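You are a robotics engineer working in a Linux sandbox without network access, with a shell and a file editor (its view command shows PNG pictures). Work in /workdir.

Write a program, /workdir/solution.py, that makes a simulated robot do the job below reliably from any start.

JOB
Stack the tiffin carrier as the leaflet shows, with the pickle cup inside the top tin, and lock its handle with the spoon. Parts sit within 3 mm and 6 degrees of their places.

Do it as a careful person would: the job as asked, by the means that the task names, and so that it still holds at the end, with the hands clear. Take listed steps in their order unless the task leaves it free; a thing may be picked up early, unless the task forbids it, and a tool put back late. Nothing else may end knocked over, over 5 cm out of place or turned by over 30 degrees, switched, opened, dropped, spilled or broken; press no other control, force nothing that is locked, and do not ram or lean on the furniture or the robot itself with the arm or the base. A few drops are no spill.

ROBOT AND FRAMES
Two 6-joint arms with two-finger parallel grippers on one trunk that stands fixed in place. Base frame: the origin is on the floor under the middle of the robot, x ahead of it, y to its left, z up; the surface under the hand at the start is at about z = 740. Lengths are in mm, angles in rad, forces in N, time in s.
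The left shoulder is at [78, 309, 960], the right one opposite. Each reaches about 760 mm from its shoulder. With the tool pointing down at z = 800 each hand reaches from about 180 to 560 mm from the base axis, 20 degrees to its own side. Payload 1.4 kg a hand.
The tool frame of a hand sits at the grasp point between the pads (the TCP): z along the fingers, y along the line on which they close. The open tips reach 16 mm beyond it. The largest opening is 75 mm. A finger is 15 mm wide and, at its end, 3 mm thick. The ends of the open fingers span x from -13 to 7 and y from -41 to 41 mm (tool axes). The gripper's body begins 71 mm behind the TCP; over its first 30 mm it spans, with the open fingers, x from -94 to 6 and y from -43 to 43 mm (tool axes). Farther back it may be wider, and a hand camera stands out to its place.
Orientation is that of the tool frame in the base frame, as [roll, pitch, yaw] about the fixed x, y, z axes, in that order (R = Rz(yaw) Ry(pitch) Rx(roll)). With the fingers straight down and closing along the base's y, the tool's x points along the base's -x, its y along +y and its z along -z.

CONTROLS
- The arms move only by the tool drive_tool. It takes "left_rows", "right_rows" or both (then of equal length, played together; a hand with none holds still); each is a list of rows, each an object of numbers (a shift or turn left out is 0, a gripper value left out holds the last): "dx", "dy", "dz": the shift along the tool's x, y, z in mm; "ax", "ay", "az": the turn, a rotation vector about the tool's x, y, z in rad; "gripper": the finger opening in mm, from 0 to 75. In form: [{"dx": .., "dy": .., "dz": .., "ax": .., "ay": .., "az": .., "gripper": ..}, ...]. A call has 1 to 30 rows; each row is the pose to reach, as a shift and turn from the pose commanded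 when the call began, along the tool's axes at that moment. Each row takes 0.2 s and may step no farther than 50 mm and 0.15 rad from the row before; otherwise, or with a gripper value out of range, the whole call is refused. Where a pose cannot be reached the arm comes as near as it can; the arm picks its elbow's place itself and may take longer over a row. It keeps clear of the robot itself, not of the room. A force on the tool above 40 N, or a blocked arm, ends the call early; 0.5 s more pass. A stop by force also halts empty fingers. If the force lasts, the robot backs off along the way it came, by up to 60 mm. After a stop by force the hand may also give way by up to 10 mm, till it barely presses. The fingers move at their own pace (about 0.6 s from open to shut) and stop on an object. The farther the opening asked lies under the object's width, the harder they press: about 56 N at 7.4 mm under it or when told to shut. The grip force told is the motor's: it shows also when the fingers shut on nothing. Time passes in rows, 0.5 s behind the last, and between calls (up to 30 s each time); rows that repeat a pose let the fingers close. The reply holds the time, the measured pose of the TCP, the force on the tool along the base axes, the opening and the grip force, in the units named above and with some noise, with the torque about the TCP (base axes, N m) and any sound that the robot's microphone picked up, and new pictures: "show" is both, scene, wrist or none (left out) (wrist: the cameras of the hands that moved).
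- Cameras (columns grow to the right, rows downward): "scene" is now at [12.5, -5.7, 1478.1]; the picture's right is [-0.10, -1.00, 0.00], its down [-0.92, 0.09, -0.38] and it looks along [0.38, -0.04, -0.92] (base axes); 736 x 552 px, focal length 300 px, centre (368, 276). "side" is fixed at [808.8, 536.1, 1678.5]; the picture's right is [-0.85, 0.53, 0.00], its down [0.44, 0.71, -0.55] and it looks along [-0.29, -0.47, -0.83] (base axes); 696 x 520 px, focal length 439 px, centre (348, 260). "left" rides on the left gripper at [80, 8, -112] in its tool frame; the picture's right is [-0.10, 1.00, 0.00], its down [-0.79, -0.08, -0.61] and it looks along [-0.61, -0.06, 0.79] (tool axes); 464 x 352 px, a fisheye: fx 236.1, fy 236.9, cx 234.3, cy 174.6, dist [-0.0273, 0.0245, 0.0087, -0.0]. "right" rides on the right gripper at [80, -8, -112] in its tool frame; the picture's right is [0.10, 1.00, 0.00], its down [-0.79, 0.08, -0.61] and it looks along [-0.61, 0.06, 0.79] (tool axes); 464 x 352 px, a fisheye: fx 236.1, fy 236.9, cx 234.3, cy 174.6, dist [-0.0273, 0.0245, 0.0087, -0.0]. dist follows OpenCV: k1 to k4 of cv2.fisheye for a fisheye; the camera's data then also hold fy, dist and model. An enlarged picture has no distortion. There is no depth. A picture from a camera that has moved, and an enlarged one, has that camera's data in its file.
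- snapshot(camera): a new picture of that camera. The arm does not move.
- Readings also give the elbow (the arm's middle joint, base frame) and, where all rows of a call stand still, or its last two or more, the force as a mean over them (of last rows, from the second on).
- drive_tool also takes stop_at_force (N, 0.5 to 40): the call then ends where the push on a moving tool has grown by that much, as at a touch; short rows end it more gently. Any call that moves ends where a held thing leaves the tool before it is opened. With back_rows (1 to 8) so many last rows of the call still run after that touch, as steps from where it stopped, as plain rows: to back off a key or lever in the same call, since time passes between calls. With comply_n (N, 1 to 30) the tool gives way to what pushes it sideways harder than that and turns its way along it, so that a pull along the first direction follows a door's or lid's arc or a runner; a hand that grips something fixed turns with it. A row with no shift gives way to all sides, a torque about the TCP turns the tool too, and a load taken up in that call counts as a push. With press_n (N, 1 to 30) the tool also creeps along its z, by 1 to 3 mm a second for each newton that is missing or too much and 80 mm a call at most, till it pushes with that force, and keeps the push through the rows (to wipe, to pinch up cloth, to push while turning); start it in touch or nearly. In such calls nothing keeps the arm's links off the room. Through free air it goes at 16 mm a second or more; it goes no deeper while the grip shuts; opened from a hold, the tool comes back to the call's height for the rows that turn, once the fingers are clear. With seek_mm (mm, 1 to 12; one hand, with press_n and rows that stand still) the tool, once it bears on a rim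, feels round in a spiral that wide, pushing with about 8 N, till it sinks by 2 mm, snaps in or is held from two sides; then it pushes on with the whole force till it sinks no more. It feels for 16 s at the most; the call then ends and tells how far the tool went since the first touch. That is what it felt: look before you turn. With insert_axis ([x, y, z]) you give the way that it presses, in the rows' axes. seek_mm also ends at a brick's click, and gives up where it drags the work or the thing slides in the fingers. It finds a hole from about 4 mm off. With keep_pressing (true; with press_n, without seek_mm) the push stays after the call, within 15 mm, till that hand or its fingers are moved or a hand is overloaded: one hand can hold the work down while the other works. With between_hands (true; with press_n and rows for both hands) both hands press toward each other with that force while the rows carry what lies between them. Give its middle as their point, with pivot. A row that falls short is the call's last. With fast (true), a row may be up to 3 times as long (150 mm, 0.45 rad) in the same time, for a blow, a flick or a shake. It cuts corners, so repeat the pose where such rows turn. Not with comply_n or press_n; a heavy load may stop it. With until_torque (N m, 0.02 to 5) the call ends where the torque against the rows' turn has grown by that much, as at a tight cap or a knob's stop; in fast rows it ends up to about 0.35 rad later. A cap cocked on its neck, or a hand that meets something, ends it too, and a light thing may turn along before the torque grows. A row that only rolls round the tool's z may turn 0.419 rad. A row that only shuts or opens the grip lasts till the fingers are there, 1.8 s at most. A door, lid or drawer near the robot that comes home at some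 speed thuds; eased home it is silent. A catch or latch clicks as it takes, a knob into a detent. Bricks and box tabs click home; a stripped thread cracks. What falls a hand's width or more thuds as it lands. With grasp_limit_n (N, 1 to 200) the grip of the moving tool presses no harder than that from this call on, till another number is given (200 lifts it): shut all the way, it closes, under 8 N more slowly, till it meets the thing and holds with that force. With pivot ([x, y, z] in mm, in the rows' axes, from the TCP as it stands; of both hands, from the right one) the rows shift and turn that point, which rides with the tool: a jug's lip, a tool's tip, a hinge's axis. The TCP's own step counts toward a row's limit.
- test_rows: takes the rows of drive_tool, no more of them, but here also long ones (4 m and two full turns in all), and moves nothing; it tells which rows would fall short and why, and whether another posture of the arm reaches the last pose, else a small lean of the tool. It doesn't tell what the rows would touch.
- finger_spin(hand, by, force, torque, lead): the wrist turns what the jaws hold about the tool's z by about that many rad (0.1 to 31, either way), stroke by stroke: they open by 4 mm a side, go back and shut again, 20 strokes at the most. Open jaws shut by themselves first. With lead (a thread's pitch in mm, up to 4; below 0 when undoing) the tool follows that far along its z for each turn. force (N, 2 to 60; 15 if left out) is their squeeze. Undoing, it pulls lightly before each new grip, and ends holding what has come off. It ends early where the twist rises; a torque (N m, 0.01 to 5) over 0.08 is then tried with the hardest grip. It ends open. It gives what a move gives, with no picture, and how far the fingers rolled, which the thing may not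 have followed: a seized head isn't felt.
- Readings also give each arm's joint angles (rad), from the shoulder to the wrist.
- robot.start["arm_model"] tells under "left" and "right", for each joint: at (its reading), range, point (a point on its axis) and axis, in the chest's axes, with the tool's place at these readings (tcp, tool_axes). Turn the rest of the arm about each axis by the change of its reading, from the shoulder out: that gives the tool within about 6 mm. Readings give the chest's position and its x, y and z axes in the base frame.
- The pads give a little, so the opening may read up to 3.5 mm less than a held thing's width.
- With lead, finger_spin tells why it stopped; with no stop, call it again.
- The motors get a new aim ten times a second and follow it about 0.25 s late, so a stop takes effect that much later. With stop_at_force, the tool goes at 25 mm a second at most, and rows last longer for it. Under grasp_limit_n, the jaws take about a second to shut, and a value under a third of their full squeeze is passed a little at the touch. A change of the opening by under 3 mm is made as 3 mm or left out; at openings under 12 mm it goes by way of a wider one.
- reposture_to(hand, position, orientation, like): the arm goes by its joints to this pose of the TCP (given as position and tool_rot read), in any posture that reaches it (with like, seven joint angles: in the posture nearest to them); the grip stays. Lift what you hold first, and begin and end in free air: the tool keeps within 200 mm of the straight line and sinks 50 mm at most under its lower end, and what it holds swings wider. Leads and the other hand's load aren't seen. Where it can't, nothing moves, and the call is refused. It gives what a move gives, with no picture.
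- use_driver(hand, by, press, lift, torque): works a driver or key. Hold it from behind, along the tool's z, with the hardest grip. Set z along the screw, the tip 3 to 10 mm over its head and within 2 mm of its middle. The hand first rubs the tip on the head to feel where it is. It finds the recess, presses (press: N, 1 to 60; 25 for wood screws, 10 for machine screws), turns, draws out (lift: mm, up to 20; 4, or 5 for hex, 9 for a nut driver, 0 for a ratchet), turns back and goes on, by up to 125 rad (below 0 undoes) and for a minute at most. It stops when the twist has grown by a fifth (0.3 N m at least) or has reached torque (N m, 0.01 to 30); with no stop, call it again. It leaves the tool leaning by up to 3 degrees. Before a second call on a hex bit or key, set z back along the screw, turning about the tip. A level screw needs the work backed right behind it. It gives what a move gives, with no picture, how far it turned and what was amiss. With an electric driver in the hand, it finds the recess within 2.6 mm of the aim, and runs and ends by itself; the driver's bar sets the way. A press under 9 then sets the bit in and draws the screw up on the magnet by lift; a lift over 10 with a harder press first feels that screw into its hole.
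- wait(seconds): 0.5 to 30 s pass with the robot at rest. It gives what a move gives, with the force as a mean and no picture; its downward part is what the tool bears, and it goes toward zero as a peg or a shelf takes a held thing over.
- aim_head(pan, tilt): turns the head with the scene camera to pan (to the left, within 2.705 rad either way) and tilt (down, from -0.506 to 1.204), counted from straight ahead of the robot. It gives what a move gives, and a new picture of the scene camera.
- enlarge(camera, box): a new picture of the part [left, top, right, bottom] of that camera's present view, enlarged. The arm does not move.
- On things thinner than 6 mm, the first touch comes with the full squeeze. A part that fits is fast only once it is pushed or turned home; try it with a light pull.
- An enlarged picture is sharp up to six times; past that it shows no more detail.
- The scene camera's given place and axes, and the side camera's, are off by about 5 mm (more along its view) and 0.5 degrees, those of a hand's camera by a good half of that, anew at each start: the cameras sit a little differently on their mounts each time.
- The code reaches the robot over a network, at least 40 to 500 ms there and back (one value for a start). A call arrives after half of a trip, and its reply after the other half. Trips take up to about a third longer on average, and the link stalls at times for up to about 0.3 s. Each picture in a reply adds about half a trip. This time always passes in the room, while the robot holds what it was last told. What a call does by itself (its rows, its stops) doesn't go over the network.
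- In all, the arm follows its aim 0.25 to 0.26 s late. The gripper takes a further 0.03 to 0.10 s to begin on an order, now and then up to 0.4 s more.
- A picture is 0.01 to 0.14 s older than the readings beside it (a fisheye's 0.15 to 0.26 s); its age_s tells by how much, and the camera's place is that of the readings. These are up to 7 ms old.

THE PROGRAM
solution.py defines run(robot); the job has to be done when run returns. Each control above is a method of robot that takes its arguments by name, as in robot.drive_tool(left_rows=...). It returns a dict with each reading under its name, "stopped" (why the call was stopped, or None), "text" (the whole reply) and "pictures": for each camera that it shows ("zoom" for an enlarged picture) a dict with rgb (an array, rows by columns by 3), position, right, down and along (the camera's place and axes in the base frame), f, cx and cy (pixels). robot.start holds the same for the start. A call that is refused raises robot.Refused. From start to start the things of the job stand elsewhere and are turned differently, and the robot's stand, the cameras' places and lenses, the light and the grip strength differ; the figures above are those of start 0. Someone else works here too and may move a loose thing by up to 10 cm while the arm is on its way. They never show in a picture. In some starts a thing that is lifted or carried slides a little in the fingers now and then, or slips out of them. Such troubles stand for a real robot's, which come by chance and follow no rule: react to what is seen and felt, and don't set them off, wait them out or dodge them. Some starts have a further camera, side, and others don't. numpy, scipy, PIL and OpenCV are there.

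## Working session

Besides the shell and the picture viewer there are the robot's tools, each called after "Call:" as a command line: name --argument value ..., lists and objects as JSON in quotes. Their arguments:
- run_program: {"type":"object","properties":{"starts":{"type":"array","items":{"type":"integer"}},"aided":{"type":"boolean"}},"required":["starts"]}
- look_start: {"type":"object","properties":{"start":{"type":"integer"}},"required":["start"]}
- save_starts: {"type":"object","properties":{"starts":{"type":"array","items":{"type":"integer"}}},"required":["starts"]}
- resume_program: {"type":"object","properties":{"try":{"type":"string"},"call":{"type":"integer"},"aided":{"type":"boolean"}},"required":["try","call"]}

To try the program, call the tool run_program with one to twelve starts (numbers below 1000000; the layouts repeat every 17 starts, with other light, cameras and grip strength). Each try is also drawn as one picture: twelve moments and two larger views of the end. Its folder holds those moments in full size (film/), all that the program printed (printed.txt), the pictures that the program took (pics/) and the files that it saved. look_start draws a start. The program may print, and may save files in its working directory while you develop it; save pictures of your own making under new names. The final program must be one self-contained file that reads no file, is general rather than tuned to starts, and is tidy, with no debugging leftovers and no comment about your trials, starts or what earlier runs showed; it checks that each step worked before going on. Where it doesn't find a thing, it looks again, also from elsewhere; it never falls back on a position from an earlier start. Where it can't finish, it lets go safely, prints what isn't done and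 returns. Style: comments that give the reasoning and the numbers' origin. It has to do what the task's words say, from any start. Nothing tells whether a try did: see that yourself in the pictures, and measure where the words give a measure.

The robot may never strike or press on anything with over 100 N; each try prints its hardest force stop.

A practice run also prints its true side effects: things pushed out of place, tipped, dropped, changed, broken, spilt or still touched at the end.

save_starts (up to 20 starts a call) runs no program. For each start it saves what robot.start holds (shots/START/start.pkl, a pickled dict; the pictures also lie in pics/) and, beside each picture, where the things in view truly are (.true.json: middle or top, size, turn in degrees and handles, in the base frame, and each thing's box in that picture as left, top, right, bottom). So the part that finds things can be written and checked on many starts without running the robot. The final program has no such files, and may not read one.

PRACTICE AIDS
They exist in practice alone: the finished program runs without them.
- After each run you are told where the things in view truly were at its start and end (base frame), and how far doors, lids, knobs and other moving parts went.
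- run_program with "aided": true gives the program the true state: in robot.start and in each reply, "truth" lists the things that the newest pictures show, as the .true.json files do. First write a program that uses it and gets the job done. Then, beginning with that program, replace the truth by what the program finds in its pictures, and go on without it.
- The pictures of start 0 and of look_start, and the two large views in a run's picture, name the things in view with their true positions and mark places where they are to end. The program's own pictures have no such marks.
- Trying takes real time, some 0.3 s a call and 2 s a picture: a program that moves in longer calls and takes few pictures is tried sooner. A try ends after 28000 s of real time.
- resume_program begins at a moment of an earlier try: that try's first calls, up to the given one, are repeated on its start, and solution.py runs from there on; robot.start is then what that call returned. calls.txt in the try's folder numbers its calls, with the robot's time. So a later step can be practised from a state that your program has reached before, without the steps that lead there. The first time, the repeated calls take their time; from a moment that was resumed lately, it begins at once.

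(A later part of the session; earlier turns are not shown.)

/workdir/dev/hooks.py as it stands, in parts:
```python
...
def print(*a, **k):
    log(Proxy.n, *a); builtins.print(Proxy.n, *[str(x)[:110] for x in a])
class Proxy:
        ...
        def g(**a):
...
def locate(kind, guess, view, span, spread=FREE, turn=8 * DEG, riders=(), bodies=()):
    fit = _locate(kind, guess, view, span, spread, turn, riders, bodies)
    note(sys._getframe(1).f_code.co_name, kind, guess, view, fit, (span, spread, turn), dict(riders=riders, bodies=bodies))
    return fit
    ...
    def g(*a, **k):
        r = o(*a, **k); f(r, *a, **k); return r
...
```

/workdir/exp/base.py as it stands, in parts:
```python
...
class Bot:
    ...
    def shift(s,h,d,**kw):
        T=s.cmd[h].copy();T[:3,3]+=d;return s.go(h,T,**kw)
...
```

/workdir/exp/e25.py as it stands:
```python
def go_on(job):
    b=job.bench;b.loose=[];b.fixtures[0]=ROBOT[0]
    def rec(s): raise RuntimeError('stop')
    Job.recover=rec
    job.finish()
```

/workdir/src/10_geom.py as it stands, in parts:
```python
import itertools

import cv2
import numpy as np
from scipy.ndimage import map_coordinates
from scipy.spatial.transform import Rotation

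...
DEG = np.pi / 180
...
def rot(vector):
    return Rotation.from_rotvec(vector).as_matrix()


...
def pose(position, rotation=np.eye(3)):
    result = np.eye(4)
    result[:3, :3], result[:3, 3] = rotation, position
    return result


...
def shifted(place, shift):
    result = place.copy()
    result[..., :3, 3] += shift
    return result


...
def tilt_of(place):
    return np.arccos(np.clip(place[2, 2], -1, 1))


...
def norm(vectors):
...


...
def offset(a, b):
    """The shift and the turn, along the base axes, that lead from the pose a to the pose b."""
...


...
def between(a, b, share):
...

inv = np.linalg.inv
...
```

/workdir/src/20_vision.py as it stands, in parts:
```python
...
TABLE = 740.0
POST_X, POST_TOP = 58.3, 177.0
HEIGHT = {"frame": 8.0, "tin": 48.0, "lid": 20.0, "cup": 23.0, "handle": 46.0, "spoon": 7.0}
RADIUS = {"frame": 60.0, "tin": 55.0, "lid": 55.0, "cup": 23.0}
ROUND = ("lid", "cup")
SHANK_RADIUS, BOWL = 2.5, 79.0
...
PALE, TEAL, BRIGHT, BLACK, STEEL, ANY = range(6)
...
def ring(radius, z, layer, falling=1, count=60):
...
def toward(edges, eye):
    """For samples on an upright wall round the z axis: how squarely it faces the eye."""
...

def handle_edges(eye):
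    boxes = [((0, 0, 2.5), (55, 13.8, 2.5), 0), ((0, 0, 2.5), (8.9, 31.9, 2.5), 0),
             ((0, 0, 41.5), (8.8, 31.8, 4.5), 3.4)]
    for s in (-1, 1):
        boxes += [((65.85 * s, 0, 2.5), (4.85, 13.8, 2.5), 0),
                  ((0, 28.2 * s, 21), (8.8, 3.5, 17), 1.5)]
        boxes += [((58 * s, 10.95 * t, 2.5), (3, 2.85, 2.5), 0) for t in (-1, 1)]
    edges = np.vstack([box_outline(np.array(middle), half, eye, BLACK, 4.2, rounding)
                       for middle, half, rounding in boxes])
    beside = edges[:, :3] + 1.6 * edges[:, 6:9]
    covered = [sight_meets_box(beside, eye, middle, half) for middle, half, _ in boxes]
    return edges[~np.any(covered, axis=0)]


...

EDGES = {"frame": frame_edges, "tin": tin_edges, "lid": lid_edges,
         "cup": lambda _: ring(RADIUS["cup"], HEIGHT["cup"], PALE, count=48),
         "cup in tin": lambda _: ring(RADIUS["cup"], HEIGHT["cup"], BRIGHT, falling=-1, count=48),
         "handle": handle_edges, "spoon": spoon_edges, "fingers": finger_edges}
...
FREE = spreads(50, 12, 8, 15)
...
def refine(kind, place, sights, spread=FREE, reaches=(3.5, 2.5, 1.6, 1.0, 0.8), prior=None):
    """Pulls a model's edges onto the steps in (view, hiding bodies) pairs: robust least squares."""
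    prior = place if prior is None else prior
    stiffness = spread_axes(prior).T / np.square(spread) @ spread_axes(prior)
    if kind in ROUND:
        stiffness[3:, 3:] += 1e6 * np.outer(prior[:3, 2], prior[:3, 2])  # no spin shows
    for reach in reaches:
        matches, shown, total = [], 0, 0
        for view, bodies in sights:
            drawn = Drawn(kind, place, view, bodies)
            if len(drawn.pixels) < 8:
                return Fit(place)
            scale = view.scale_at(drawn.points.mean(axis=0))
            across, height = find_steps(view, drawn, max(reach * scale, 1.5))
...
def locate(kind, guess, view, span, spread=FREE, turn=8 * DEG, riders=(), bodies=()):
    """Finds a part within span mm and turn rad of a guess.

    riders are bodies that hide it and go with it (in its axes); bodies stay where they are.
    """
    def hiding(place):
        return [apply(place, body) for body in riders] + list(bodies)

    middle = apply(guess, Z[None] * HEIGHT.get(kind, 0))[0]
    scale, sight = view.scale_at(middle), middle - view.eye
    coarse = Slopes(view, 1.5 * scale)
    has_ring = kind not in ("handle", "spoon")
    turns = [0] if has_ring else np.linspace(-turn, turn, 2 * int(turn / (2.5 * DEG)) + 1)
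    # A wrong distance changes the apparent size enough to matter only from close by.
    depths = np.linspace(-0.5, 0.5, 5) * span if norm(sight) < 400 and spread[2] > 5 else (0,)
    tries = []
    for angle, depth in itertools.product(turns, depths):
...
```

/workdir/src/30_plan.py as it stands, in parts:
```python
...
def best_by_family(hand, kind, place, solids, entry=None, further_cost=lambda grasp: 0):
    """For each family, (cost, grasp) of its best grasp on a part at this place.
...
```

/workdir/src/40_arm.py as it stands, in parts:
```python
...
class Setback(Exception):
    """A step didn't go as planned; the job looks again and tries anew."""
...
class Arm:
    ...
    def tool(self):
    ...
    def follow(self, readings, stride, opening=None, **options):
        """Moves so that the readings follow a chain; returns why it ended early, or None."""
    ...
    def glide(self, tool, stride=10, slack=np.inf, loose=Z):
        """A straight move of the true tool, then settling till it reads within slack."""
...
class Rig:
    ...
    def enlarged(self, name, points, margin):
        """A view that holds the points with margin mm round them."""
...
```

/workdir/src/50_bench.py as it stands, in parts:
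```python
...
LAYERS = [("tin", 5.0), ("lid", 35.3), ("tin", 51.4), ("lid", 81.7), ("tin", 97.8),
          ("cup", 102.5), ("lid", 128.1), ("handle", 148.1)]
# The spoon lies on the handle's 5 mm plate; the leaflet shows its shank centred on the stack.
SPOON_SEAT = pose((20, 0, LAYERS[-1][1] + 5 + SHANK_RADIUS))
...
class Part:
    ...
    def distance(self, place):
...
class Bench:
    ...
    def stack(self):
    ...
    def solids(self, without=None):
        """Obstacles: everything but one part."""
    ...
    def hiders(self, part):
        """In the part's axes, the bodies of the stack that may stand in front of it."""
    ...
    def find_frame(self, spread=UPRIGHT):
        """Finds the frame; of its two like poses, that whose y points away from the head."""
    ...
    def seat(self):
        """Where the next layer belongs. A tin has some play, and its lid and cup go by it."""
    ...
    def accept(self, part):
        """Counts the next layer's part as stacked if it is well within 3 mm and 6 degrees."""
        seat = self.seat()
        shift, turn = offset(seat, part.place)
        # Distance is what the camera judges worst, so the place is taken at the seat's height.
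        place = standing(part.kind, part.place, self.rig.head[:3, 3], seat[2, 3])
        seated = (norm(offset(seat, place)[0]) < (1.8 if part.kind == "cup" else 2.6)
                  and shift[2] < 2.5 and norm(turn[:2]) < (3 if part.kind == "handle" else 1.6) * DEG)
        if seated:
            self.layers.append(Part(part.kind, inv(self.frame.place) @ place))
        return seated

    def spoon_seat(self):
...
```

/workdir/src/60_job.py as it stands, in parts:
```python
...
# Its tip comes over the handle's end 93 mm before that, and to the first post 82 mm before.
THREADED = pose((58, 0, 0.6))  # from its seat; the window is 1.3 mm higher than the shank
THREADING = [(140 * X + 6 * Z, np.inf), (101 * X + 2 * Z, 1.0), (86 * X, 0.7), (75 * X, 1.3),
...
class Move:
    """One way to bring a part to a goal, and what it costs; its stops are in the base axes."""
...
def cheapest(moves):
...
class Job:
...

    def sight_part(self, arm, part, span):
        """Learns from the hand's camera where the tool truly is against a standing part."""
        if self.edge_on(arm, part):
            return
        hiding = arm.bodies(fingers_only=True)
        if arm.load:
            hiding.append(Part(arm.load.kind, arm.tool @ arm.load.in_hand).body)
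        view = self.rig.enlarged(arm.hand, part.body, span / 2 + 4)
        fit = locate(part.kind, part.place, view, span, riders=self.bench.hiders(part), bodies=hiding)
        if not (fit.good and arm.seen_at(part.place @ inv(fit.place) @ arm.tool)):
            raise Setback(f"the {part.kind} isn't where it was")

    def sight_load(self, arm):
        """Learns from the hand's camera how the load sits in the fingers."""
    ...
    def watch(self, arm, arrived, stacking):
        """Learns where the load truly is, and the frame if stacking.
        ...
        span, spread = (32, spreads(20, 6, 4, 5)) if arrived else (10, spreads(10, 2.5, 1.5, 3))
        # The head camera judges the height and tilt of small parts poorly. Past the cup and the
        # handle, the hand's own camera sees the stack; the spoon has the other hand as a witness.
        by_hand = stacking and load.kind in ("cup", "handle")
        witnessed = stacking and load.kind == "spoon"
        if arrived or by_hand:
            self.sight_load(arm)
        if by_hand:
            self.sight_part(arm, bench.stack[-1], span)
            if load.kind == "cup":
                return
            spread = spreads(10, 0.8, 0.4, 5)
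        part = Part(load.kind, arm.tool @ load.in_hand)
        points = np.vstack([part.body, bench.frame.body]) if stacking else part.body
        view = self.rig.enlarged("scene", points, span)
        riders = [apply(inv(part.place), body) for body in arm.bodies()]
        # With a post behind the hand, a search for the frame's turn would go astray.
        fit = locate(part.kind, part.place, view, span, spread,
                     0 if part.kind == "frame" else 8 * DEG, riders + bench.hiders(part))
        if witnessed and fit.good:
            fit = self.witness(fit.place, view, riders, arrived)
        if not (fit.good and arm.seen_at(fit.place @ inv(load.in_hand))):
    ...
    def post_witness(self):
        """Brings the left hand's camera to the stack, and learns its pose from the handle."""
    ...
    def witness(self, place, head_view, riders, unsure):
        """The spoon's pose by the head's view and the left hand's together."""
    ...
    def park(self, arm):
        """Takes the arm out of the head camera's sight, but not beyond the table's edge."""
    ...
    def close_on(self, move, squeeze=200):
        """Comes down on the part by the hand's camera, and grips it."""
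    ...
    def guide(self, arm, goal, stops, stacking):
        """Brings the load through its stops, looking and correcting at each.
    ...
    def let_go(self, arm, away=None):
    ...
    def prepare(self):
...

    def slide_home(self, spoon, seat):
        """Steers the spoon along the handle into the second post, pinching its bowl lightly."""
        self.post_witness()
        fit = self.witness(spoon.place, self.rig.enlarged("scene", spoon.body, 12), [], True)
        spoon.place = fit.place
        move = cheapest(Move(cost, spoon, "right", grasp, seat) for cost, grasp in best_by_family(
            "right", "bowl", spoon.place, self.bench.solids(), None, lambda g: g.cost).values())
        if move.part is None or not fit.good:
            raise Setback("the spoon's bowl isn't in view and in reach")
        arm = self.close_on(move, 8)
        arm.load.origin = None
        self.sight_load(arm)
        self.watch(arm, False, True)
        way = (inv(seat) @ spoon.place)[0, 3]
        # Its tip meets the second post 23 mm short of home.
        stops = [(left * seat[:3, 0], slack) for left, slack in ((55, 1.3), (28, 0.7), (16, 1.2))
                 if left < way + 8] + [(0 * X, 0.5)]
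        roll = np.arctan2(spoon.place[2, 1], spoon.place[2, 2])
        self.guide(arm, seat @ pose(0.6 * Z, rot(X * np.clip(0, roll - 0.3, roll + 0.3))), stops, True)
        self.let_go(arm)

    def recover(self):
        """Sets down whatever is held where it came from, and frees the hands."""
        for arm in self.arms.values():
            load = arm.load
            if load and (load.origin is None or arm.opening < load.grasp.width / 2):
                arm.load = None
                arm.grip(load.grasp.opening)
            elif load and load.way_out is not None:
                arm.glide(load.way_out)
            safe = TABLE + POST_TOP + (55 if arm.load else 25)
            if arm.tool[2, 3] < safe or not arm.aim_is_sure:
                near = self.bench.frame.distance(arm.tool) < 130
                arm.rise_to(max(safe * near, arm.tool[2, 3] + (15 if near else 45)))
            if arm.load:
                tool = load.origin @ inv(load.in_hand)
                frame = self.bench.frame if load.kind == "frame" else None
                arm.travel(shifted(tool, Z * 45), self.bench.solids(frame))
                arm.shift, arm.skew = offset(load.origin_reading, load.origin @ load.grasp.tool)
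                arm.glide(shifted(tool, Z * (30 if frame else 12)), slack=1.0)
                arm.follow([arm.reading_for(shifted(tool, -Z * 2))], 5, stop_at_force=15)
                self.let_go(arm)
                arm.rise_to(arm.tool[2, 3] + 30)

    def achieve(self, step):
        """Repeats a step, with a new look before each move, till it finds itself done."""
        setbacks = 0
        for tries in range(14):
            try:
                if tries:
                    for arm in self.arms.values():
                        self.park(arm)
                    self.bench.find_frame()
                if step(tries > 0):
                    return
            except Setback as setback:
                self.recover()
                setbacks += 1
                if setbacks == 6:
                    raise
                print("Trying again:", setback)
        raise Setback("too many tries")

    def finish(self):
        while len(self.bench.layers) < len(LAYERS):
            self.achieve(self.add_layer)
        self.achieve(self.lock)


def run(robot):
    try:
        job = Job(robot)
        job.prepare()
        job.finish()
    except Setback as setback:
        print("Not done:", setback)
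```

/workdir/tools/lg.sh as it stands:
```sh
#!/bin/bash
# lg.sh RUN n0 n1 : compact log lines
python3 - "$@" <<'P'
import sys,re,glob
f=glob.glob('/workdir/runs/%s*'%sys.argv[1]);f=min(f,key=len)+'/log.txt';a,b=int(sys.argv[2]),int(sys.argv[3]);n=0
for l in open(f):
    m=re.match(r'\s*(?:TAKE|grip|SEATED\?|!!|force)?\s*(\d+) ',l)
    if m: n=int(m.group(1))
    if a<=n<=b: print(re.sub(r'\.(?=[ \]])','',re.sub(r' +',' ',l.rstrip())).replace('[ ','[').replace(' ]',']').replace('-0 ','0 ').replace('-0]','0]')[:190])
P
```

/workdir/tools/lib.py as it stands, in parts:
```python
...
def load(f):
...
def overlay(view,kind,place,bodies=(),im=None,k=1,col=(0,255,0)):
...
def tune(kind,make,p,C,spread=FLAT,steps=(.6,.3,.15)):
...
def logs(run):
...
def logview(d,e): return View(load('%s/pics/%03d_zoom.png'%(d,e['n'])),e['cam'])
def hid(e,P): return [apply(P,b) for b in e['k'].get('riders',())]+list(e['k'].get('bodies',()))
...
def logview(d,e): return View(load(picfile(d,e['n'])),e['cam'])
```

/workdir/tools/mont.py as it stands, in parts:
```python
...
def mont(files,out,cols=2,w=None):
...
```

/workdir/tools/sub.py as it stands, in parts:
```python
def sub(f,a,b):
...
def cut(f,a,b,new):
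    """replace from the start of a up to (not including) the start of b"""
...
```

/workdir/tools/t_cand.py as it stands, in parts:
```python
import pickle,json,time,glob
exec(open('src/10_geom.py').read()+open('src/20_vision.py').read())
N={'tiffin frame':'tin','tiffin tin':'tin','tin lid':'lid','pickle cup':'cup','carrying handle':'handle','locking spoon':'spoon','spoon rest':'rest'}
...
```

View /workdir/view/a.png

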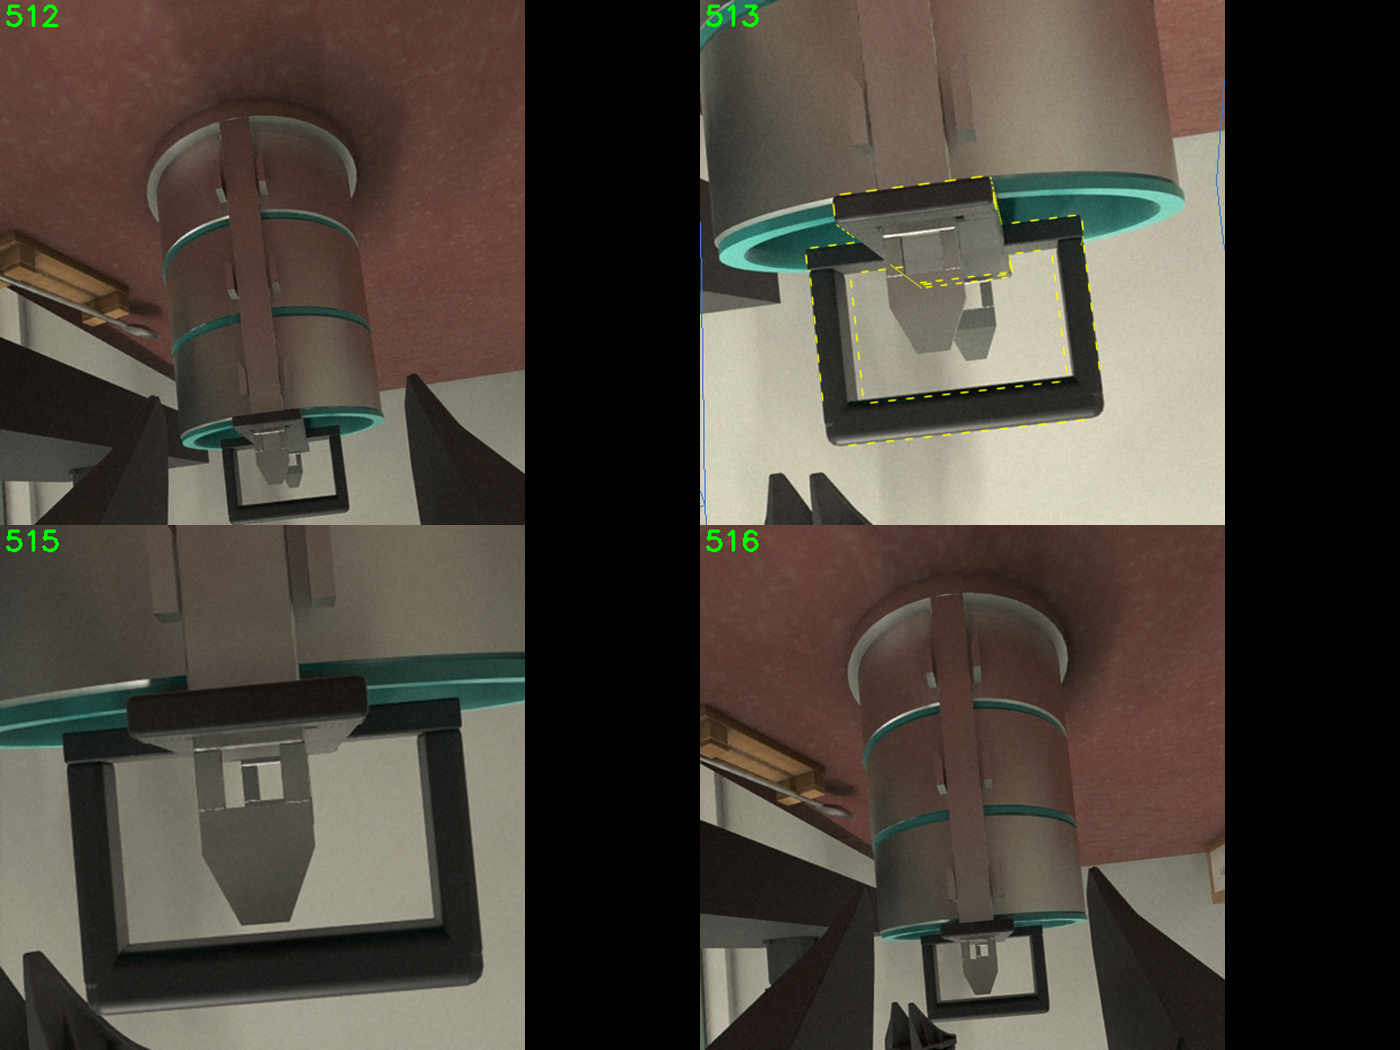

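```bash
cd /workdir; cat tools/sub.py; tools/lg.sh 024_start10 446 508 | cut -c1-170; python3 tools/show.py 024_start10 3 460 468 469 470 476 484 488
```

```text
def sub(f,a,b):
    f='/workdir/'+f;s=open(f).read(); assert s.count(a)==1,(f,a,s.count(a)); open(f,'w').write(s.replace(a,b))
def cut(f,a,b,new):
    """replace from the start of a up to (not including) the start of b"""
    f='/workdir/'+f;s=open(f).read(); assert s.count(a)==1,(f,a,s.count(a)); i=s.index(a); j=s.index(b,i) if b else len(s); open(f,'w').write(s[:i]+new+s[j:])
 446 examine lid 0.98/0.98 [355.4 0.3 868.3] t0.4 y-95 d[2.2 -1.1 0.5] r[-0.1 0 0] F[2 0 0] T 349 -6 868 y-68 t0
SEATED? 446 6 lid [2.2 -1.1 0.5] [-0.1 0 0]
 -> True
TAKE 447 t=752 handle left [450 326 740] -> [353.8 1.6 887.8] lean 20 cost 2.9 across
 449 sight_part handle 0.66/0.66 [444.3 318.5 739.1] t5.7 y-176 d[-5.7 -7.5 -0.9] r[-5.5 -1.7 4.1] F[-3 1 1] T 439 318 740 y1 t0
 452 sight_part handle 0.70/0.70 [449.7 324.2 739.4] t2.6 y-180 d[-0.3 -1.8 -0.6] r[2.6 0.2 0.3] F[0 0 0] T 439 318 740 y1 t0
 454 sight_part handle 0.69/0.69 [449.8 325.5 739.8] t2.1 y180 d[-0.2 -0.5 -0.2] r[-2.1 0 -0.1] F[-3 1 0] T 439 318 740 y1 t0
 456 sight_part handle 0.68/0.68 [449.4 327.6 739.6] t0.9 y-180 d[-0.6 1.6 -0.4] r[-0.9 0.1 0.1] F[-3 -1 0] T 439 318 740 y1 t0
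 458 sight_part handle 0.73/0.73 [450.6 325.6 740.2] t1.1 y-180 d[0.6 -0.4 0.2] r[1.1 0.1 0.1] F[-2 1 -1] T 439 318 740 y1 t0
 462 sight_part handle 0.72/0.72 [450.1 325.3 740.2] t0.4 y-180 d[0.1 -0.7 0.2] r[-0.3 -0.2 0] F[2 0 -1] T 439 318 740 y1 t0
 grip 463 0 -> 17.2 shift [7.9 -1 -0.3] skew [5.2 1.5 -4.6] sag [-1.7 -2.5 3.1 -3.5 0.1 0.5] F [-1.2 0.1 -0.4]
 465 sight_load handle 0.71/0.56 [447.4 324.3 766.3] t2.2 y180 d[0.1 -1.7 -0.2] r[1.7 -0.2 0] F[1 -1 -2] T 437 318 766 y1 t1
 in hand off [1.7 -0.1 -0.5] [0.2 -1.7 -0.1]
 468 sight_load handle 0.86/0.67 [351.8 0.6 943.8] t0.4 y85 d[0 0.1 0] r[0.1 0.7 0] F[-2 4 -3] T 351 6 942 y-98 t4
 in hand off [1.7 -0.1 -0.4] [0.1 -1 -0.1]
 469 sight_part lid 0.79/0.42 [350 -15.8 871.9] t7.1 y-95 d[-5.5 -16.1 4.1] r[-3.9 -5.9 0] F[-2 4 -3] T 349 -6 868 y-68 t0
 470 watch handle 0.64/0.28 [358.6 13 940.9] t7.5 y82 d[-6.1 1.1 0.8] r[-0.2 0.2 -2.4] F[-2 4 -3] T 351 6 942 y-98 t4
 470 watch frame 0.78/0.37 [354.9 1.8 739.7] t0.4 y-95 d[0.1 0 0] r[0 0 -0.3] F[-2 4 -3] T 348 -4 740 y-94 t0
 475 sight_load handle 0.87/0.68 [352.8 1.2 921.2] t0.4 y85 d[0 0.1 0.1] r[0.1 -0.1 0] F[-1 2 -2] T 342 -4 921 y-96 t10
 in hand off [1.7 0 -0.5] [0 -1.1 -0.1]
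 476 sight_part lid 0.88/0.38 [350.7 0.6 868.6] t1.4 y-95 d[-4.9 0.3 0.8] r[-0.3 1.3 0] F[-1 2 -2] T 349 -6 868 y-68 t0
 477 watch handle 0.75/0.43 [352.2 1.4 921.4] t1.9 y84 d[-4.2 0.9 0.9] r[0.3 -0.1 -0.8] F[-1 2 -2] T 342 -4 921 y-96 t10
 477 watch frame 0.77/0.39 [355.1 1.9 739.7] t0.4 y-96 d[0.3 0.1 0] r[0 0 -0.1] F[-1 2 -2] T 348 -4 740 y-94 t0
 479 sight_load handle 0.86/0.67 [353.9 1.7 920.2] t0.5 y85 d[0 0 -0.1] r[0 -0.1 0] F[0 0 0] T 344 -4 920 y-96 t9
 in hand off [1.7 0 -0.4] [0 -1.2 -0.1]
 480 sight_part lid 0.87/0.36 [352.3 2 869.2] t0.5 y-96 d[-3.6 1.6 1.4] r[0.4 -0.3 0] F[0 0 0] T 349 -6 868 y-68 t0
 481 watch handle 0.71/0.41 [353.5 1 919.8] t0.3 y84 d[-4.2 0.5 1] r[0.3 0 -0.2] F[0 0 0] T 344 -4 920 y-96 t9
 481 watch frame 0.81/0.38 [355 1.8 739.7] t0.4 y-96 d[-0.1 -0.1 0] r[0 0 -0.1] F[0 0 0] T 348 -4 740 y-94 t0
 483 sight_load handle 0.87/0.68 [353.1 1.7 921.8] t0.2 y85 d[0 0 0.1] r[0 0.1 0] F[0 0 0] T 344 -4 922 y-95 t9
 in hand off [1.7 0 -0.5] [0 -1.1 -0.1]
 484 sight_part lid 0.88/0.39 [351.5 1.2 868.7] t0.2 y-96 d[-4.2 0.9 0.9] r[0.2 0 0] F[0 0 0] T 349 -6 868 y-68 t0
 485 watch handle 0.70/0.39 [353 1.6 921.9] t0.2 y85 d[-4.3 0.7 1] r[0.2 0 0] F[0 0 0] T 344 -4 922 y-95 t9
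 485 watch frame 0.83/0.35 [355 1.8 739.7] t0.4 y-96 d[0 0 0] r[0 0 -0.2] F[0 0 0] T 348 -4 740 y-94 t0
 487 sight_load handle 0.84/0.66 [353.6 1.7 910.6] t0.5 y84 d[0.1 0 0] r[0 -0.1 0] F[2 -2 1] T 344 -4 911 y-96 t9
 in hand off [1.7 0 -0.4] [0 -1.2 0]
 488 sight_part lid 0.92/0.32 [350.3 1.2 867.4] t3.4 y-96 d[-5.4 0.9 -0.5] r[0.7 3.3 0] F[2 -2 1] T 349 -6 868 y-68 t0
 489 watch handle 0.85/0.50 [353.1 2 911.7] t4.0 y84 d[-3.4 0.6 0.5] r[0.1 -0.2 0] F[2 -2 1] T 344 -3 911 y-96 t9
 489 watch frame 0.78/0.32 [355.1 1.9 739.7] t0.4 y-96 d[0.1 0.1 0] r[0 0 -0.1] F[2 -2 1] T 348 -4 740 y-94 t0
 491 sight_load handle 0.85/0.67 [353.6 2.1 910.9] t0.9 y84 d[0 0 0] r[0 -0.2 0] F[-3 4 -2] T 346 -4 910 y-96 t6
 in hand off [1.7 0 -0.4] [0 -1.4 0]
 492 sight_part lid 0.92/0.30 [353.2 1.6 868] t0.2 y-96 d[-2.6 1.1 0.2] r[0.1 -0.2 0] F[-3 4 -2] T 349 -6 868 y-68 t0
 493 watch handle 0.87/0.50 [352.8 1.4 911.3] t1.0 y84 d[-3.5 0.4 0.5] r[0.1 -0.2 0] F[-3 4 -2] T 346 -4 910 y-96 t6
 493 watch frame 0.80/0.35 [354.8 1.8 739.7] t0.4 y-96 d[-0.3 -0.2 0] r[0 0 0] F[-3 4 -2] T 348 -4 740 y-94 t0
 495 sight_load handle 0.73/0.57 [353.3 2.4 896.7] t2.3 y85 d[0 0 0] r[0 -1.5 0] F[0 1 1] T 346 -3 896 y-95 t6
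 in hand off [1.7 0 -0.4] [-0.1 -2.9 -0.1]
 496 sight_part lid 0.96/0.26 [352.8 0.2 866] t1.3 y-96 d[-2.7 -0.1 -1.8] r[0 1.3 0] F[0 1 1] T 349 -6 868 y-69 t0
 497 watch handle 0.93/0.53 [352.8 2.7 898.1] t3.5 y84 d[-2.5 0.3 -0.5] r[-0.2 0 -0.2] F[0 1 1] T 346 -3 896 y-95 t6
 497 watch frame 0.77/0.32 [355.1 1.9 739.7] t0.4 y-96 d[0.3 0.1 0] r[0 0 -0.1] F[0 1 1] T 348 -4 740 y-95 t0
 499 sight_load handle 0.77/0.61 [352.9 2.7 894.8] t0.5 y84 d[0.1 0.1 0] r[-0.2 0.2 -0.2] F[-3 3 -2] T 347 -3 893 y-95 t3
 in hand off [1.6 0.1 -0.4] [0.1 -2.7 0]
 500 sight_part lid 0.95/0.26 [353 0.6 867.2] t0.3 y-96 d[-2.7 0.2 -0.6] r[-0.1 0.2 0] F[-3 3 -2] T 349 -6 868 y-69 t0
 501 watch handle 0.94/0.53 [352.9 2.5 894.9] t0.7 y84 d[-2.7 0 -0.6] r[0 0 0.1] F[-3 3 -2] T 347 -3 893 y-95 t3
 501 watch frame 0.78/0.34 [355.2 1.9 739.7] t0.4 y-96 d[0.2 0 0] r[0 0 -0.1] F[-3 3 -2] T 348 -4 740 y-95 t0
 grip 503 38 -> 38.0 shift [3.7 8.5 -0.7] skew [3.8 -0.3 -3.4] sag [-1.7 -4.2 0.2 -2.9 4 -0.4] F [0.3 -0.4 0.6]
 507 examine frame 0.84/0.62 [355.1 1.8 739.9] t0.5 y-95 d[-0.1 -0.1 0.1] r[0 -0.1 0.6] F[2 2 2] T 348 -4 740 y-95 t0
 508 examine handle 0.84/0.84 [352.5 2.9 889.8] t1.4 y-96 d[-1.4 1.3 1.9] r[-0.1 1.8 -0.5] F[2 2 2] T 348 -3 889 y-95 t0
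SEATED? 508 7 handle [-1.4 1.3 1.9] [-0.1 1.8 -0.5]
 -> True
```

View /workdir/view/a.png

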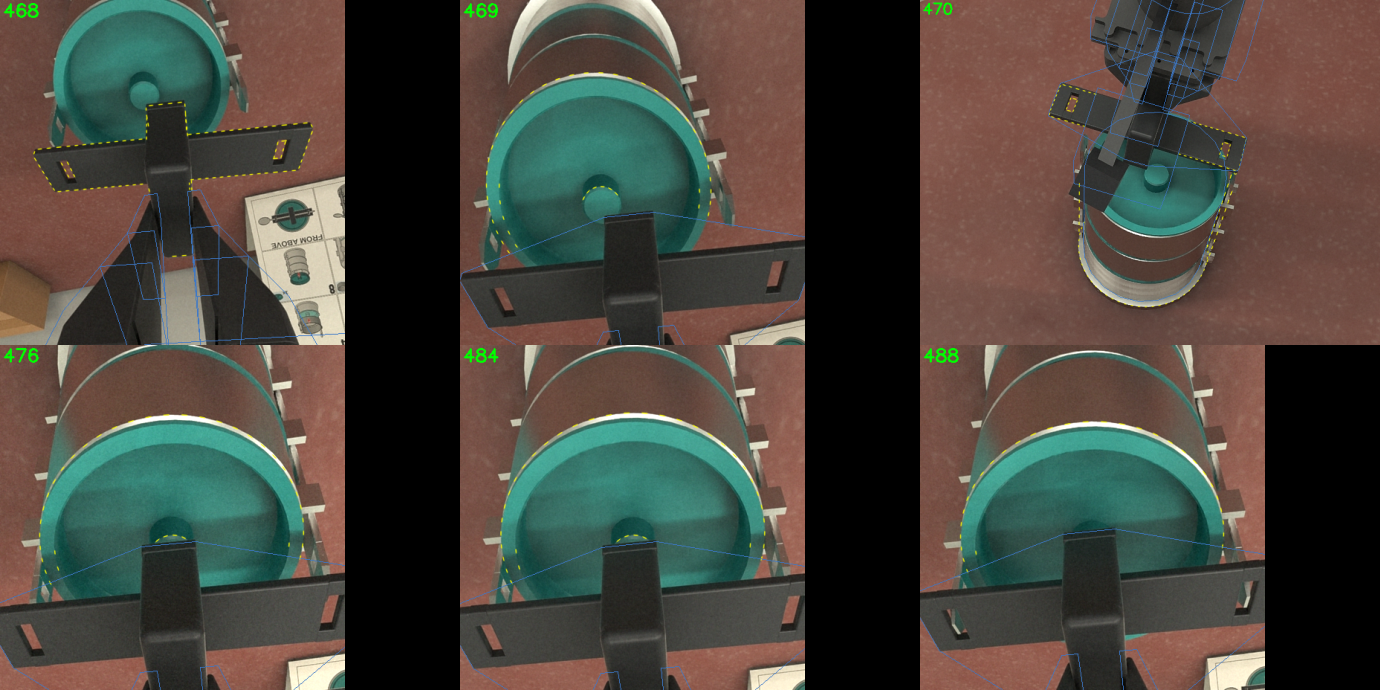

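```bash
cd /workdir && cat > tools/t_lidtin.py <<'E'
exec(open('/workdir/tools/lib.py').read())
d,L=logs('024_start10')
def mk(eye,r=55.0,z=18.0,ri=49.4,rf=55.1):
    far, near = ring(rf, 20, TEAL), ring(r, z, TEAL)
    inner, knob = ring(ri, 20, BRIGHT, falling=-1, count=48), ring(10, 14.3, BRIGHT, count=16)
    return np.vstack([far[toward(far, eye) < 0.0], near[toward(near, eye) >= 0.0],inner, knob[toward(knob, eye) > 0.1]])
EDGES['lid']=mk
ims=[];C=[]
for i,e in enumerate(L):
    if e.get('who')=='sight_part' and e['kind']=='lid' and e['n']>465:
        h=[x for x in L[:i] if x.get('who')=='sight_load'][-1]
        v=logview(d,e);fit=locate('lid',e['guess'],v,30,FREE,**e['k'])
        H=e['guess']@inv(fit.place)@h['fit']
        t=[t for t in h['truth'] if 'handle' in t['name']][0]
        print(e['n'],'%.2f %.2f'%(fit.share,fit.seen),H[:3,3]-[7,6,0],H[:3,2]/DEG,'%.1f'%(tilt_of(H)/DEG),'|',t['centre'],t['tilt'])
        ims.append(overlay(v,'lid',fit.place,hid(e,fit.place),col=(0,255,255)));C.append((fit.place,v,hid(e,fit.place)))
print(t)
tune('lid',mk,dict(r=55.,z=18.,ri=49.4),C,FREE)
mont(ims[:6],'view/a.png',3,460)
E
python3 tools/t_lidtin.py | cut -c1-400
```

```text
469 0.94 0.57 [351.8   7.2 940.8] [ 0.1 -2.7 57.2] 2.7 | [351.0, 6.0, 965.0] 4
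476 0.93 0.49 [346.2  -4.8 920.8] [-6.9  0.4 56.9] 6.9 | [342.0, -4.0, 944.0] 10
480 0.93 0.47 [347.5  -4.9 919.2] [-5.6  1.2 57. ] 5.7 | [344.0, -4.0, 943.0] 9
484 0.92 0.49 [347.   -4.4 921.4] [-5.4  1.2 57. ] 5.6 | [344.0, -4.0, 945.0] 9
488 0.99 0.43 [347.9  -4.2 909.9] [-5.6  1.2 57. ] 5.7 | [344.0, -4.0, 934.0] 9
492 0.96 0.42 [347.8  -4.6 909.4] [-2.7  0.9 57.2] 2.9 | [346.0, -4.0, 933.0] 6
496 0.97 0.35 [348.   -3.5 894.5] [-3.3  0.9 57.2] 3.4 | [346.0, -3.0, 919.0] 6
500 0.98 0.34 [348.2  -3.5 891.3] [-0.5  1.2 57.3] 1.3 | [347.0, -3.0, 916.0] 3
{'name': 'carrying handle', 'centre': [347.0, -3.0, 916.0], 'size': [142.0, 64.0, 46.0], 'yaw': -95.0, 'tilt': 3, 'foot_top_z': [890.0, 942.0]}
0.857
0.878 {'r': 55.0, 'z': 17.7, 'ri': 49.4}
```

```bash
cd /workdir && cp -r src bak/src_1545 && cat > /tmp/ed.py <<'E'
exec(open('/workdir/tools/sub.py').read())
V='src/20_vision.py';B='src/50_bench.py';J='src/60_job.py'
sub('src/10_geom.py','from scipy.ndimage import map_coordinates\n','')
sub(V,'''POST_X, POST_TOP = 58.3, 177.0
''','''POST_X, POST_TOP = 58.3, 177.0
SILL = 155.0  # the lower edge of each post's window, which is 7.5 mm square
''')
sub(V,'''def handle_edges(eye):''','''def seated_lid_edges(eye):
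    """From low down, the tin's bright rim outshines the flange's top; its foot shows better."""
    far, near = ring(55.1, 20, TEAL), ring(55, 17.7, TEAL)
    inner, knob = ring(49.4, 20, BRIGHT, falling=-1, count=48), ring(10, 14.3, BRIGHT, count=16)
    return np.vstack([far[toward(far, eye) < 0], near[toward(near, eye) >= 0],
                      inner, knob[toward(knob, eye) > 0.1]])


def handle_edges(eye):''')
sub(V,'''EDGES = {"frame": frame_edges, "tin": tin_edges, "lid": lid_edges,
''','''# A model's name begins with its part's kind.
EDGES = {"frame": frame_edges, "tin": tin_edges, "lid": lid_edges, "lid on tin": seated_lid_edges,
''')
sub(V,'''    if kind in ROUND:
        stiffness''','''    if kind.startswith(ROUND):
        stiffness''')
sub(V,'HEIGHT.get(kind, 0)','HEIGHT.get(kind.split()[0], 0)')
cut(B,"# The spoon lies on the handle's","PLATE = ",'''# The spoon lies on the windows' sills; the leaflet shows its shank centred on the stack.
SPOON_SEAT = pose((20, 0, SILL + SHANK_RADIUS))
# Only part way in, it tips over the handle's end till the window's top stops it.
HANGING = pose((50.5, 0, -1.9), rot(16.7 * DEG * Y)) @ pose(-50.5 * X)
''')
cut(B,"        seated = (norm(offset(seat, place)","        if seated:",'''        # Only the cup is free to stand off centre; what is down and level is held by its seat.
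        seated = (norm(offset(seat, place)[0]) < (1.8 if part.kind == "cup" else 3.8)
                  and shift[2] < (3.2 if part.kind == "handle" else 2.5)
                  and norm(turn[:2]) < (3 if part.kind == "handle" else 1.6) * DEG)
''')
sub(J,"THREADED = pose((58, 0, 0.6))  # from its seat; the window is 1.3 mm higher than the shank",
      "THREADED = pose((58, 0, 1.2))  # from its seat, in the middle of the window")
sub(J,"def sight_part(self, arm, part, span):","def sight_part(self, arm, part, span, model=None):")
sub(J,'''        fit = locate(part.kind, part.place, view, span, riders=self.bench.hiders(part), bodies=hiding)
''','''        fit = locate(model or part.kind, part.place, view, span,
                     riders=self.bench.hiders(part), bodies=hiding)
''')
sub(J,'''            self.sight_part(arm, bench.stack[-1], span)
            if load.kind == "cup":
                return
''','''            if load.kind == "cup":
                self.sight_part(arm, bench.stack[-1], span)
                return
            self.sight_part(arm, bench.stack[-1], span, "lid on tin")
''')
cut(J,"    def slide_home(self","    def recover(self",'''    def slide_home(self, spoon, seat):
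        """Steers the spoon into the second post, pinching its bowl so lightly that it pivots."""
        self.post_witness()
        fit = self.witness(spoon.place, self.rig.enlarged("scene", spoon.body, 12), [], True)
        spoon.place = fit.place
        move = cheapest(Move(cost, spoon, "right", grasp, seat) for cost, grasp in best_by_family(
            "right", "bowl", spoon.place, self.bench.solids(), None, lambda g: g.cost).values())
        if move.part is None or not fit.good:
            raise Setback("the spoon's bowl isn't in view and in reach")
        arm = self.close_on(move, 8)
        arm.load.origin = None
        self.sight_load(arm)
        self.watch(arm, False, True)
        post = POST_X - SPOON_SEAT[0, 3]
        roll = np.arctan2(spoon.place[2, 1], spoon.place[2, 2])
        righted = pose(-post * X, rot(X * np.clip(0, roll - 0.3, roll + 0.3)))

        def lying():
            return inv(self.bench.spoon_seat()) @ arm.tool @ arm.load.in_hand

        # It rides on the first sill like a lever. Once it lies level, that sill's height is
        # known; then its tip is aimed at the second window, which it meets 23 mm short of home.
        sill = 0.0
        for stops in ([(55, 2.2)], [(29, 0.8), (16, 1.6), (0, 1.6)]):
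            goal = (self.bench.spoon_seat()
                    @ pose((post, 0, sill), rot(Y * (1 - sill) / (2 * POST_X))) @ righted)
            self.guide(arm, goal, [(short * goal[:3, 0], slack) for short, slack in stops
                                   if short < lying()[0, 3] + 9], True)
            here = lying()
            sill = np.clip(here[2, 3] + here[2, 0] * (post - here[0, 3]), -1.5, 1.5)
        for _ in range(3):
            short = lying()[0, 3]
            if abs(short) < 0.7:
                break
            arm.glide(shifted(arm.tool, -short * seat[:3, 0]), slack=0.5, loose=0 * Z)
            self.watch(arm, False, True)
        self.let_go(arm)

''')
cut(J,"    def achieve(self, step):",None,'''    def achieve(self, step):
        """Repeats a step, with a new look before each move, till it finds itself done."""
        setbacks, upset = 0, False
        for tries in range(16):
            try:
                if upset:
                    self.recover()
                    upset = False
                if tries:
                    for arm in self.arms.values():
                        self.park(arm)
                    self.bench.find_frame()
                if step(tries > 0):
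                    return
            except (Setback, self.rig.robot.Refused) as setback:
                setbacks, upset = setbacks + 1, True
                if setbacks == 7:
                    raise
                print("Trying again:", setback)
        raise Setback("too many tries")

    def finish(self):
        while len(self.bench.layers) < len(LAYERS):
            self.achieve(self.add_layer)
        self.achieve(self.lock)

    def give_up(self):
        """Frees and parks the hands. What can't be put back is lowered till it stands."""
        troubles = (Setback, self.rig.robot.Refused)
        with contextlib.suppress(*troubles):
            self.recover()
        for arm in self.arms.values():
            with contextlib.suppress(*troubles):
                if arm.load:
                    down = shifted(arm.reading, Z * (TABLE - arm.tool[2, 3]))
                    arm.follow([between(arm.reading, down, share)
                                for share in np.linspace(0.1, 1, 10)], 5, stop_at_force=12)
                    self.let_go(arm)
                self.park(arm)


def run(robot):
    job = None
    try:
        job = Job(robot)
        job.prepare()
        job.finish()
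    except (Setback, robot.Refused) as setback:
        if job:
            job.give_up()
        left = [kind for kind, _ in LAYERS[len(job.bench.layers) if job else 0:]] + ["spoon"]
        print(f"Not done, as {setback}. Still to go on: {', '.join(left)}.")
''')
sub(J,"near = self.bench.frame.distance(arm.tool) < 130","near = bool(self.bench.frame) and self.bench.frame.distance(arm.tool) < 130")
sub('src/10_geom.py','import itertools\n','import contextlib\nimport itertools\n')
E
python3 /tmp/ed.py && python3 tools/resume.py 024_start10 508 exp/e25.py && cat tools/plan_all.sh tools/t_plan.py
```

```text
#!/bin/bash
cd /workdir; (python3 tools/t_plan.py 0 1 2 3 4 5 6 7 8 2>&1 | tail -9 > /tmp/a1 &  python3 tools/t_plan.py 9 10 11 12 13 14 15 16 2>&1 | tail -8 > /tmp/a2; wait); cat /tmp/a1 /tmp/a2
exec(open('/workdir/tools/lib.py').read())
for f in sorted(glob.glob('src/[4-9]*.py')): exec(compile(open(f).read(),f,'exec'))
N={'tiffin frame':'frame','tiffin tin':'tin','tin lid':'lid','pickle cup':'cup','carrying handle':'handle','locking spoon':'spoon'}
class FR:
    def __init__(s,p): s.p=p;s.head=camera_place(p);s.arms={'left':None,'right':None}
    def overview(s): return View(s.p,s.head)
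def mkjob(i):
    s=pickle.load(open(f'shots/{i}/start.pkl','rb'));T=json.load(open(f'shots/{i}/pics/000_scene.true.json'))['things']
    j=Job.__new__(Job);j.tried=[];j.rig=FR(s['pictures']['scene']);j.arms=j.rig.arms;b=j.bench=Bench(j.rig)
    for f in glob.glob(f'shots/{i}/pics/*.true.json')+glob.glob(f'shots/{i+17}/pics/*.true.json'):
        for t in json.load(open(f))['things']:
            k=N.get(t['name'])
            if k:
                p=Part(k,level((*t['centre'][:2],761 if k=='spoon' else 740),t['yaw']*DEG))
                if k=='frame': b.frame=p;p.place=matched(k,p.place,b.facing_head(p.place[:3,3]))
                elif all(q.distance(p.place)>5 for q in b.loose): b.loose.append(p)
    b.note_rest()
    for near,_,r,l in b.plan.tall_things(b.table):
        if near>560 and l-r>380 and l>200: b.fixtures.append(block(near,2000,r,l,TABLE,TABLE+280))
    return j
def parkpose(j,h):
    side=np.sign(ARM_FOOT[h][1]);sw=side*np.arcsin(np.clip((abs(j.bench.table[3 if side>0 else 2])-335)/304,.2,.9))
    return pose(ARM_FOOT[h]+rot(Z*sw)@(200,0,30),tool_axes(sw,0))
def show(j,m):
    b=j.bench;g=m.grasp;P=parkpose(j,m.hand);T=m.part.place@g.tool;B=gripper_balls(g.opening);G=shifted(m.goal,m.stops[0][0])@g.tool
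    r=[route(m.hand,P,T@g.way_in[0],B,b.solids()),route(m.hand,shifted(T,Z*30),G,np.vstack([B,moved_balls(inv(g.tool),part_balls(m.part.kind))]),b.solids(m.part)),route(m.hand,G,P,B,b.solids())]
    return '%s%s:%s%d/%.0f%s'%(m.part.kind[:3]+('(r%d)'%g.family[0] if m.part.kind=='spoon' else ''),'' if m.stacking or m.part.kind=='frame' and norm(m.goal[:3,3]-j.site[:3,3])<1 else '>(%d,%d)'%tuple(m.goal[:2,3]),m.hand[0].upper(),round(g.family[1]/DEG),m.cost,''.join('!%d'%n for n,x in enumerate(r) if x is None))
if __name__=='__main__':
  for i in map(int,sys.argv[1:]):
    t=time.time();j=mkjob(i);b=j.bench;j.site=j.choose_site();o=[]
    def carry(m):
        o.append(show(j,m));b.forget(m.part)
        if m.stacking and m.part.kind=='spoon': raise Setback('')
        if m.stacking: b.layers.append(Part(m.part.kind,inv(b.frame.place)@b.seat()))
        elif m.part is b.frame: m.part.place=matched('frame',m.goal,b.facing_head(m.goal[:3,3]))
        else: m.part.place=m.goal;b.loose.append(m.part)
    j.carry=carry;b.find_loose=lambda:None
    fs=b.free_spots;b.free_spots=lambda p,k:[s for s in fs(p,k) if all(q is p or q.distance(pose(s))>140 for q in b.loose if q.kind!='spoon')]
    try:
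        while len(o)<20: (j.add_layer if len(b.layers)<8 else j.lock)(False)
    except Setback as e: o.append(str(e))
    print(i,j.site[:2,3],' '.join(o),'%.0fs'%(time.time()-t),flush=True)
```

Call:
resume_program --try "024_start10" --call 508 --aided true

```text
start 10: the program ran to its end; ended at 1022 s after 120 calls; force stops 0; side effects: none; picture: runs/033_start10/film.png
truly, at the start (base frame, mm): tiffin frame middle [404.0, 7.0, 829.0], turned -95.0 degrees; tiffin tin middle [520.0, 186.0, 764.0], turned -118.0 degrees; tin lid middle [312.0, 173.0, 750.0], turned -92.0 degrees; tiffin tin middle [586.0, -75.0, 764.0], turned 104.0 degrees; tin lid middle [340.0, -147.0, 750.0], turned -79.0 degrees; tiffin tin middle [366.0, 466.0, 764.0], turned -42.0 degrees; tin lid middle [364.0, -316.0, 750.0], turned 48.0 degrees; pickle cup middle [316.0, 278.0, 752.0], turned -176.0 degrees; carrying handle middle [285.0, 20.0, 763.0], turned -90.0 degrees; locking spoon middle [194.0, -52.0, 761.0], turned -75.0 degrees; spoon rest middle [193.0, -47.0, 752.0], turned -75.0 degrees
truly, at the end (base frame, mm): tiffin frame middle [348.0, -4.0, 829.0], turned -95.0 degrees; tiffin tin middle [349.0, -5.0, 815.0], turned 85.0 degrees; tin lid middle [349.0, -6.0, 878.0], turned -69.0 degrees; tiffin tin middle [349.0, -5.0, 862.0], turned -95.0 degrees; tin lid middle [348.0, -5.0, 785.0], turned -64.0 degrees; tiffin tin middle [348.0, -4.0, 769.0], turned -95.0 degrees; tin lid middle [349.0, -4.0, 832.0], turned -158.0 degrees; carrying handle middle [348.0, -3.0, 912.0], turned -95.0 degrees; locking spoon middle [346.0, -25.0, 896.0], turned -95.0 degrees
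spo@511 spo@574 cpu 12
```

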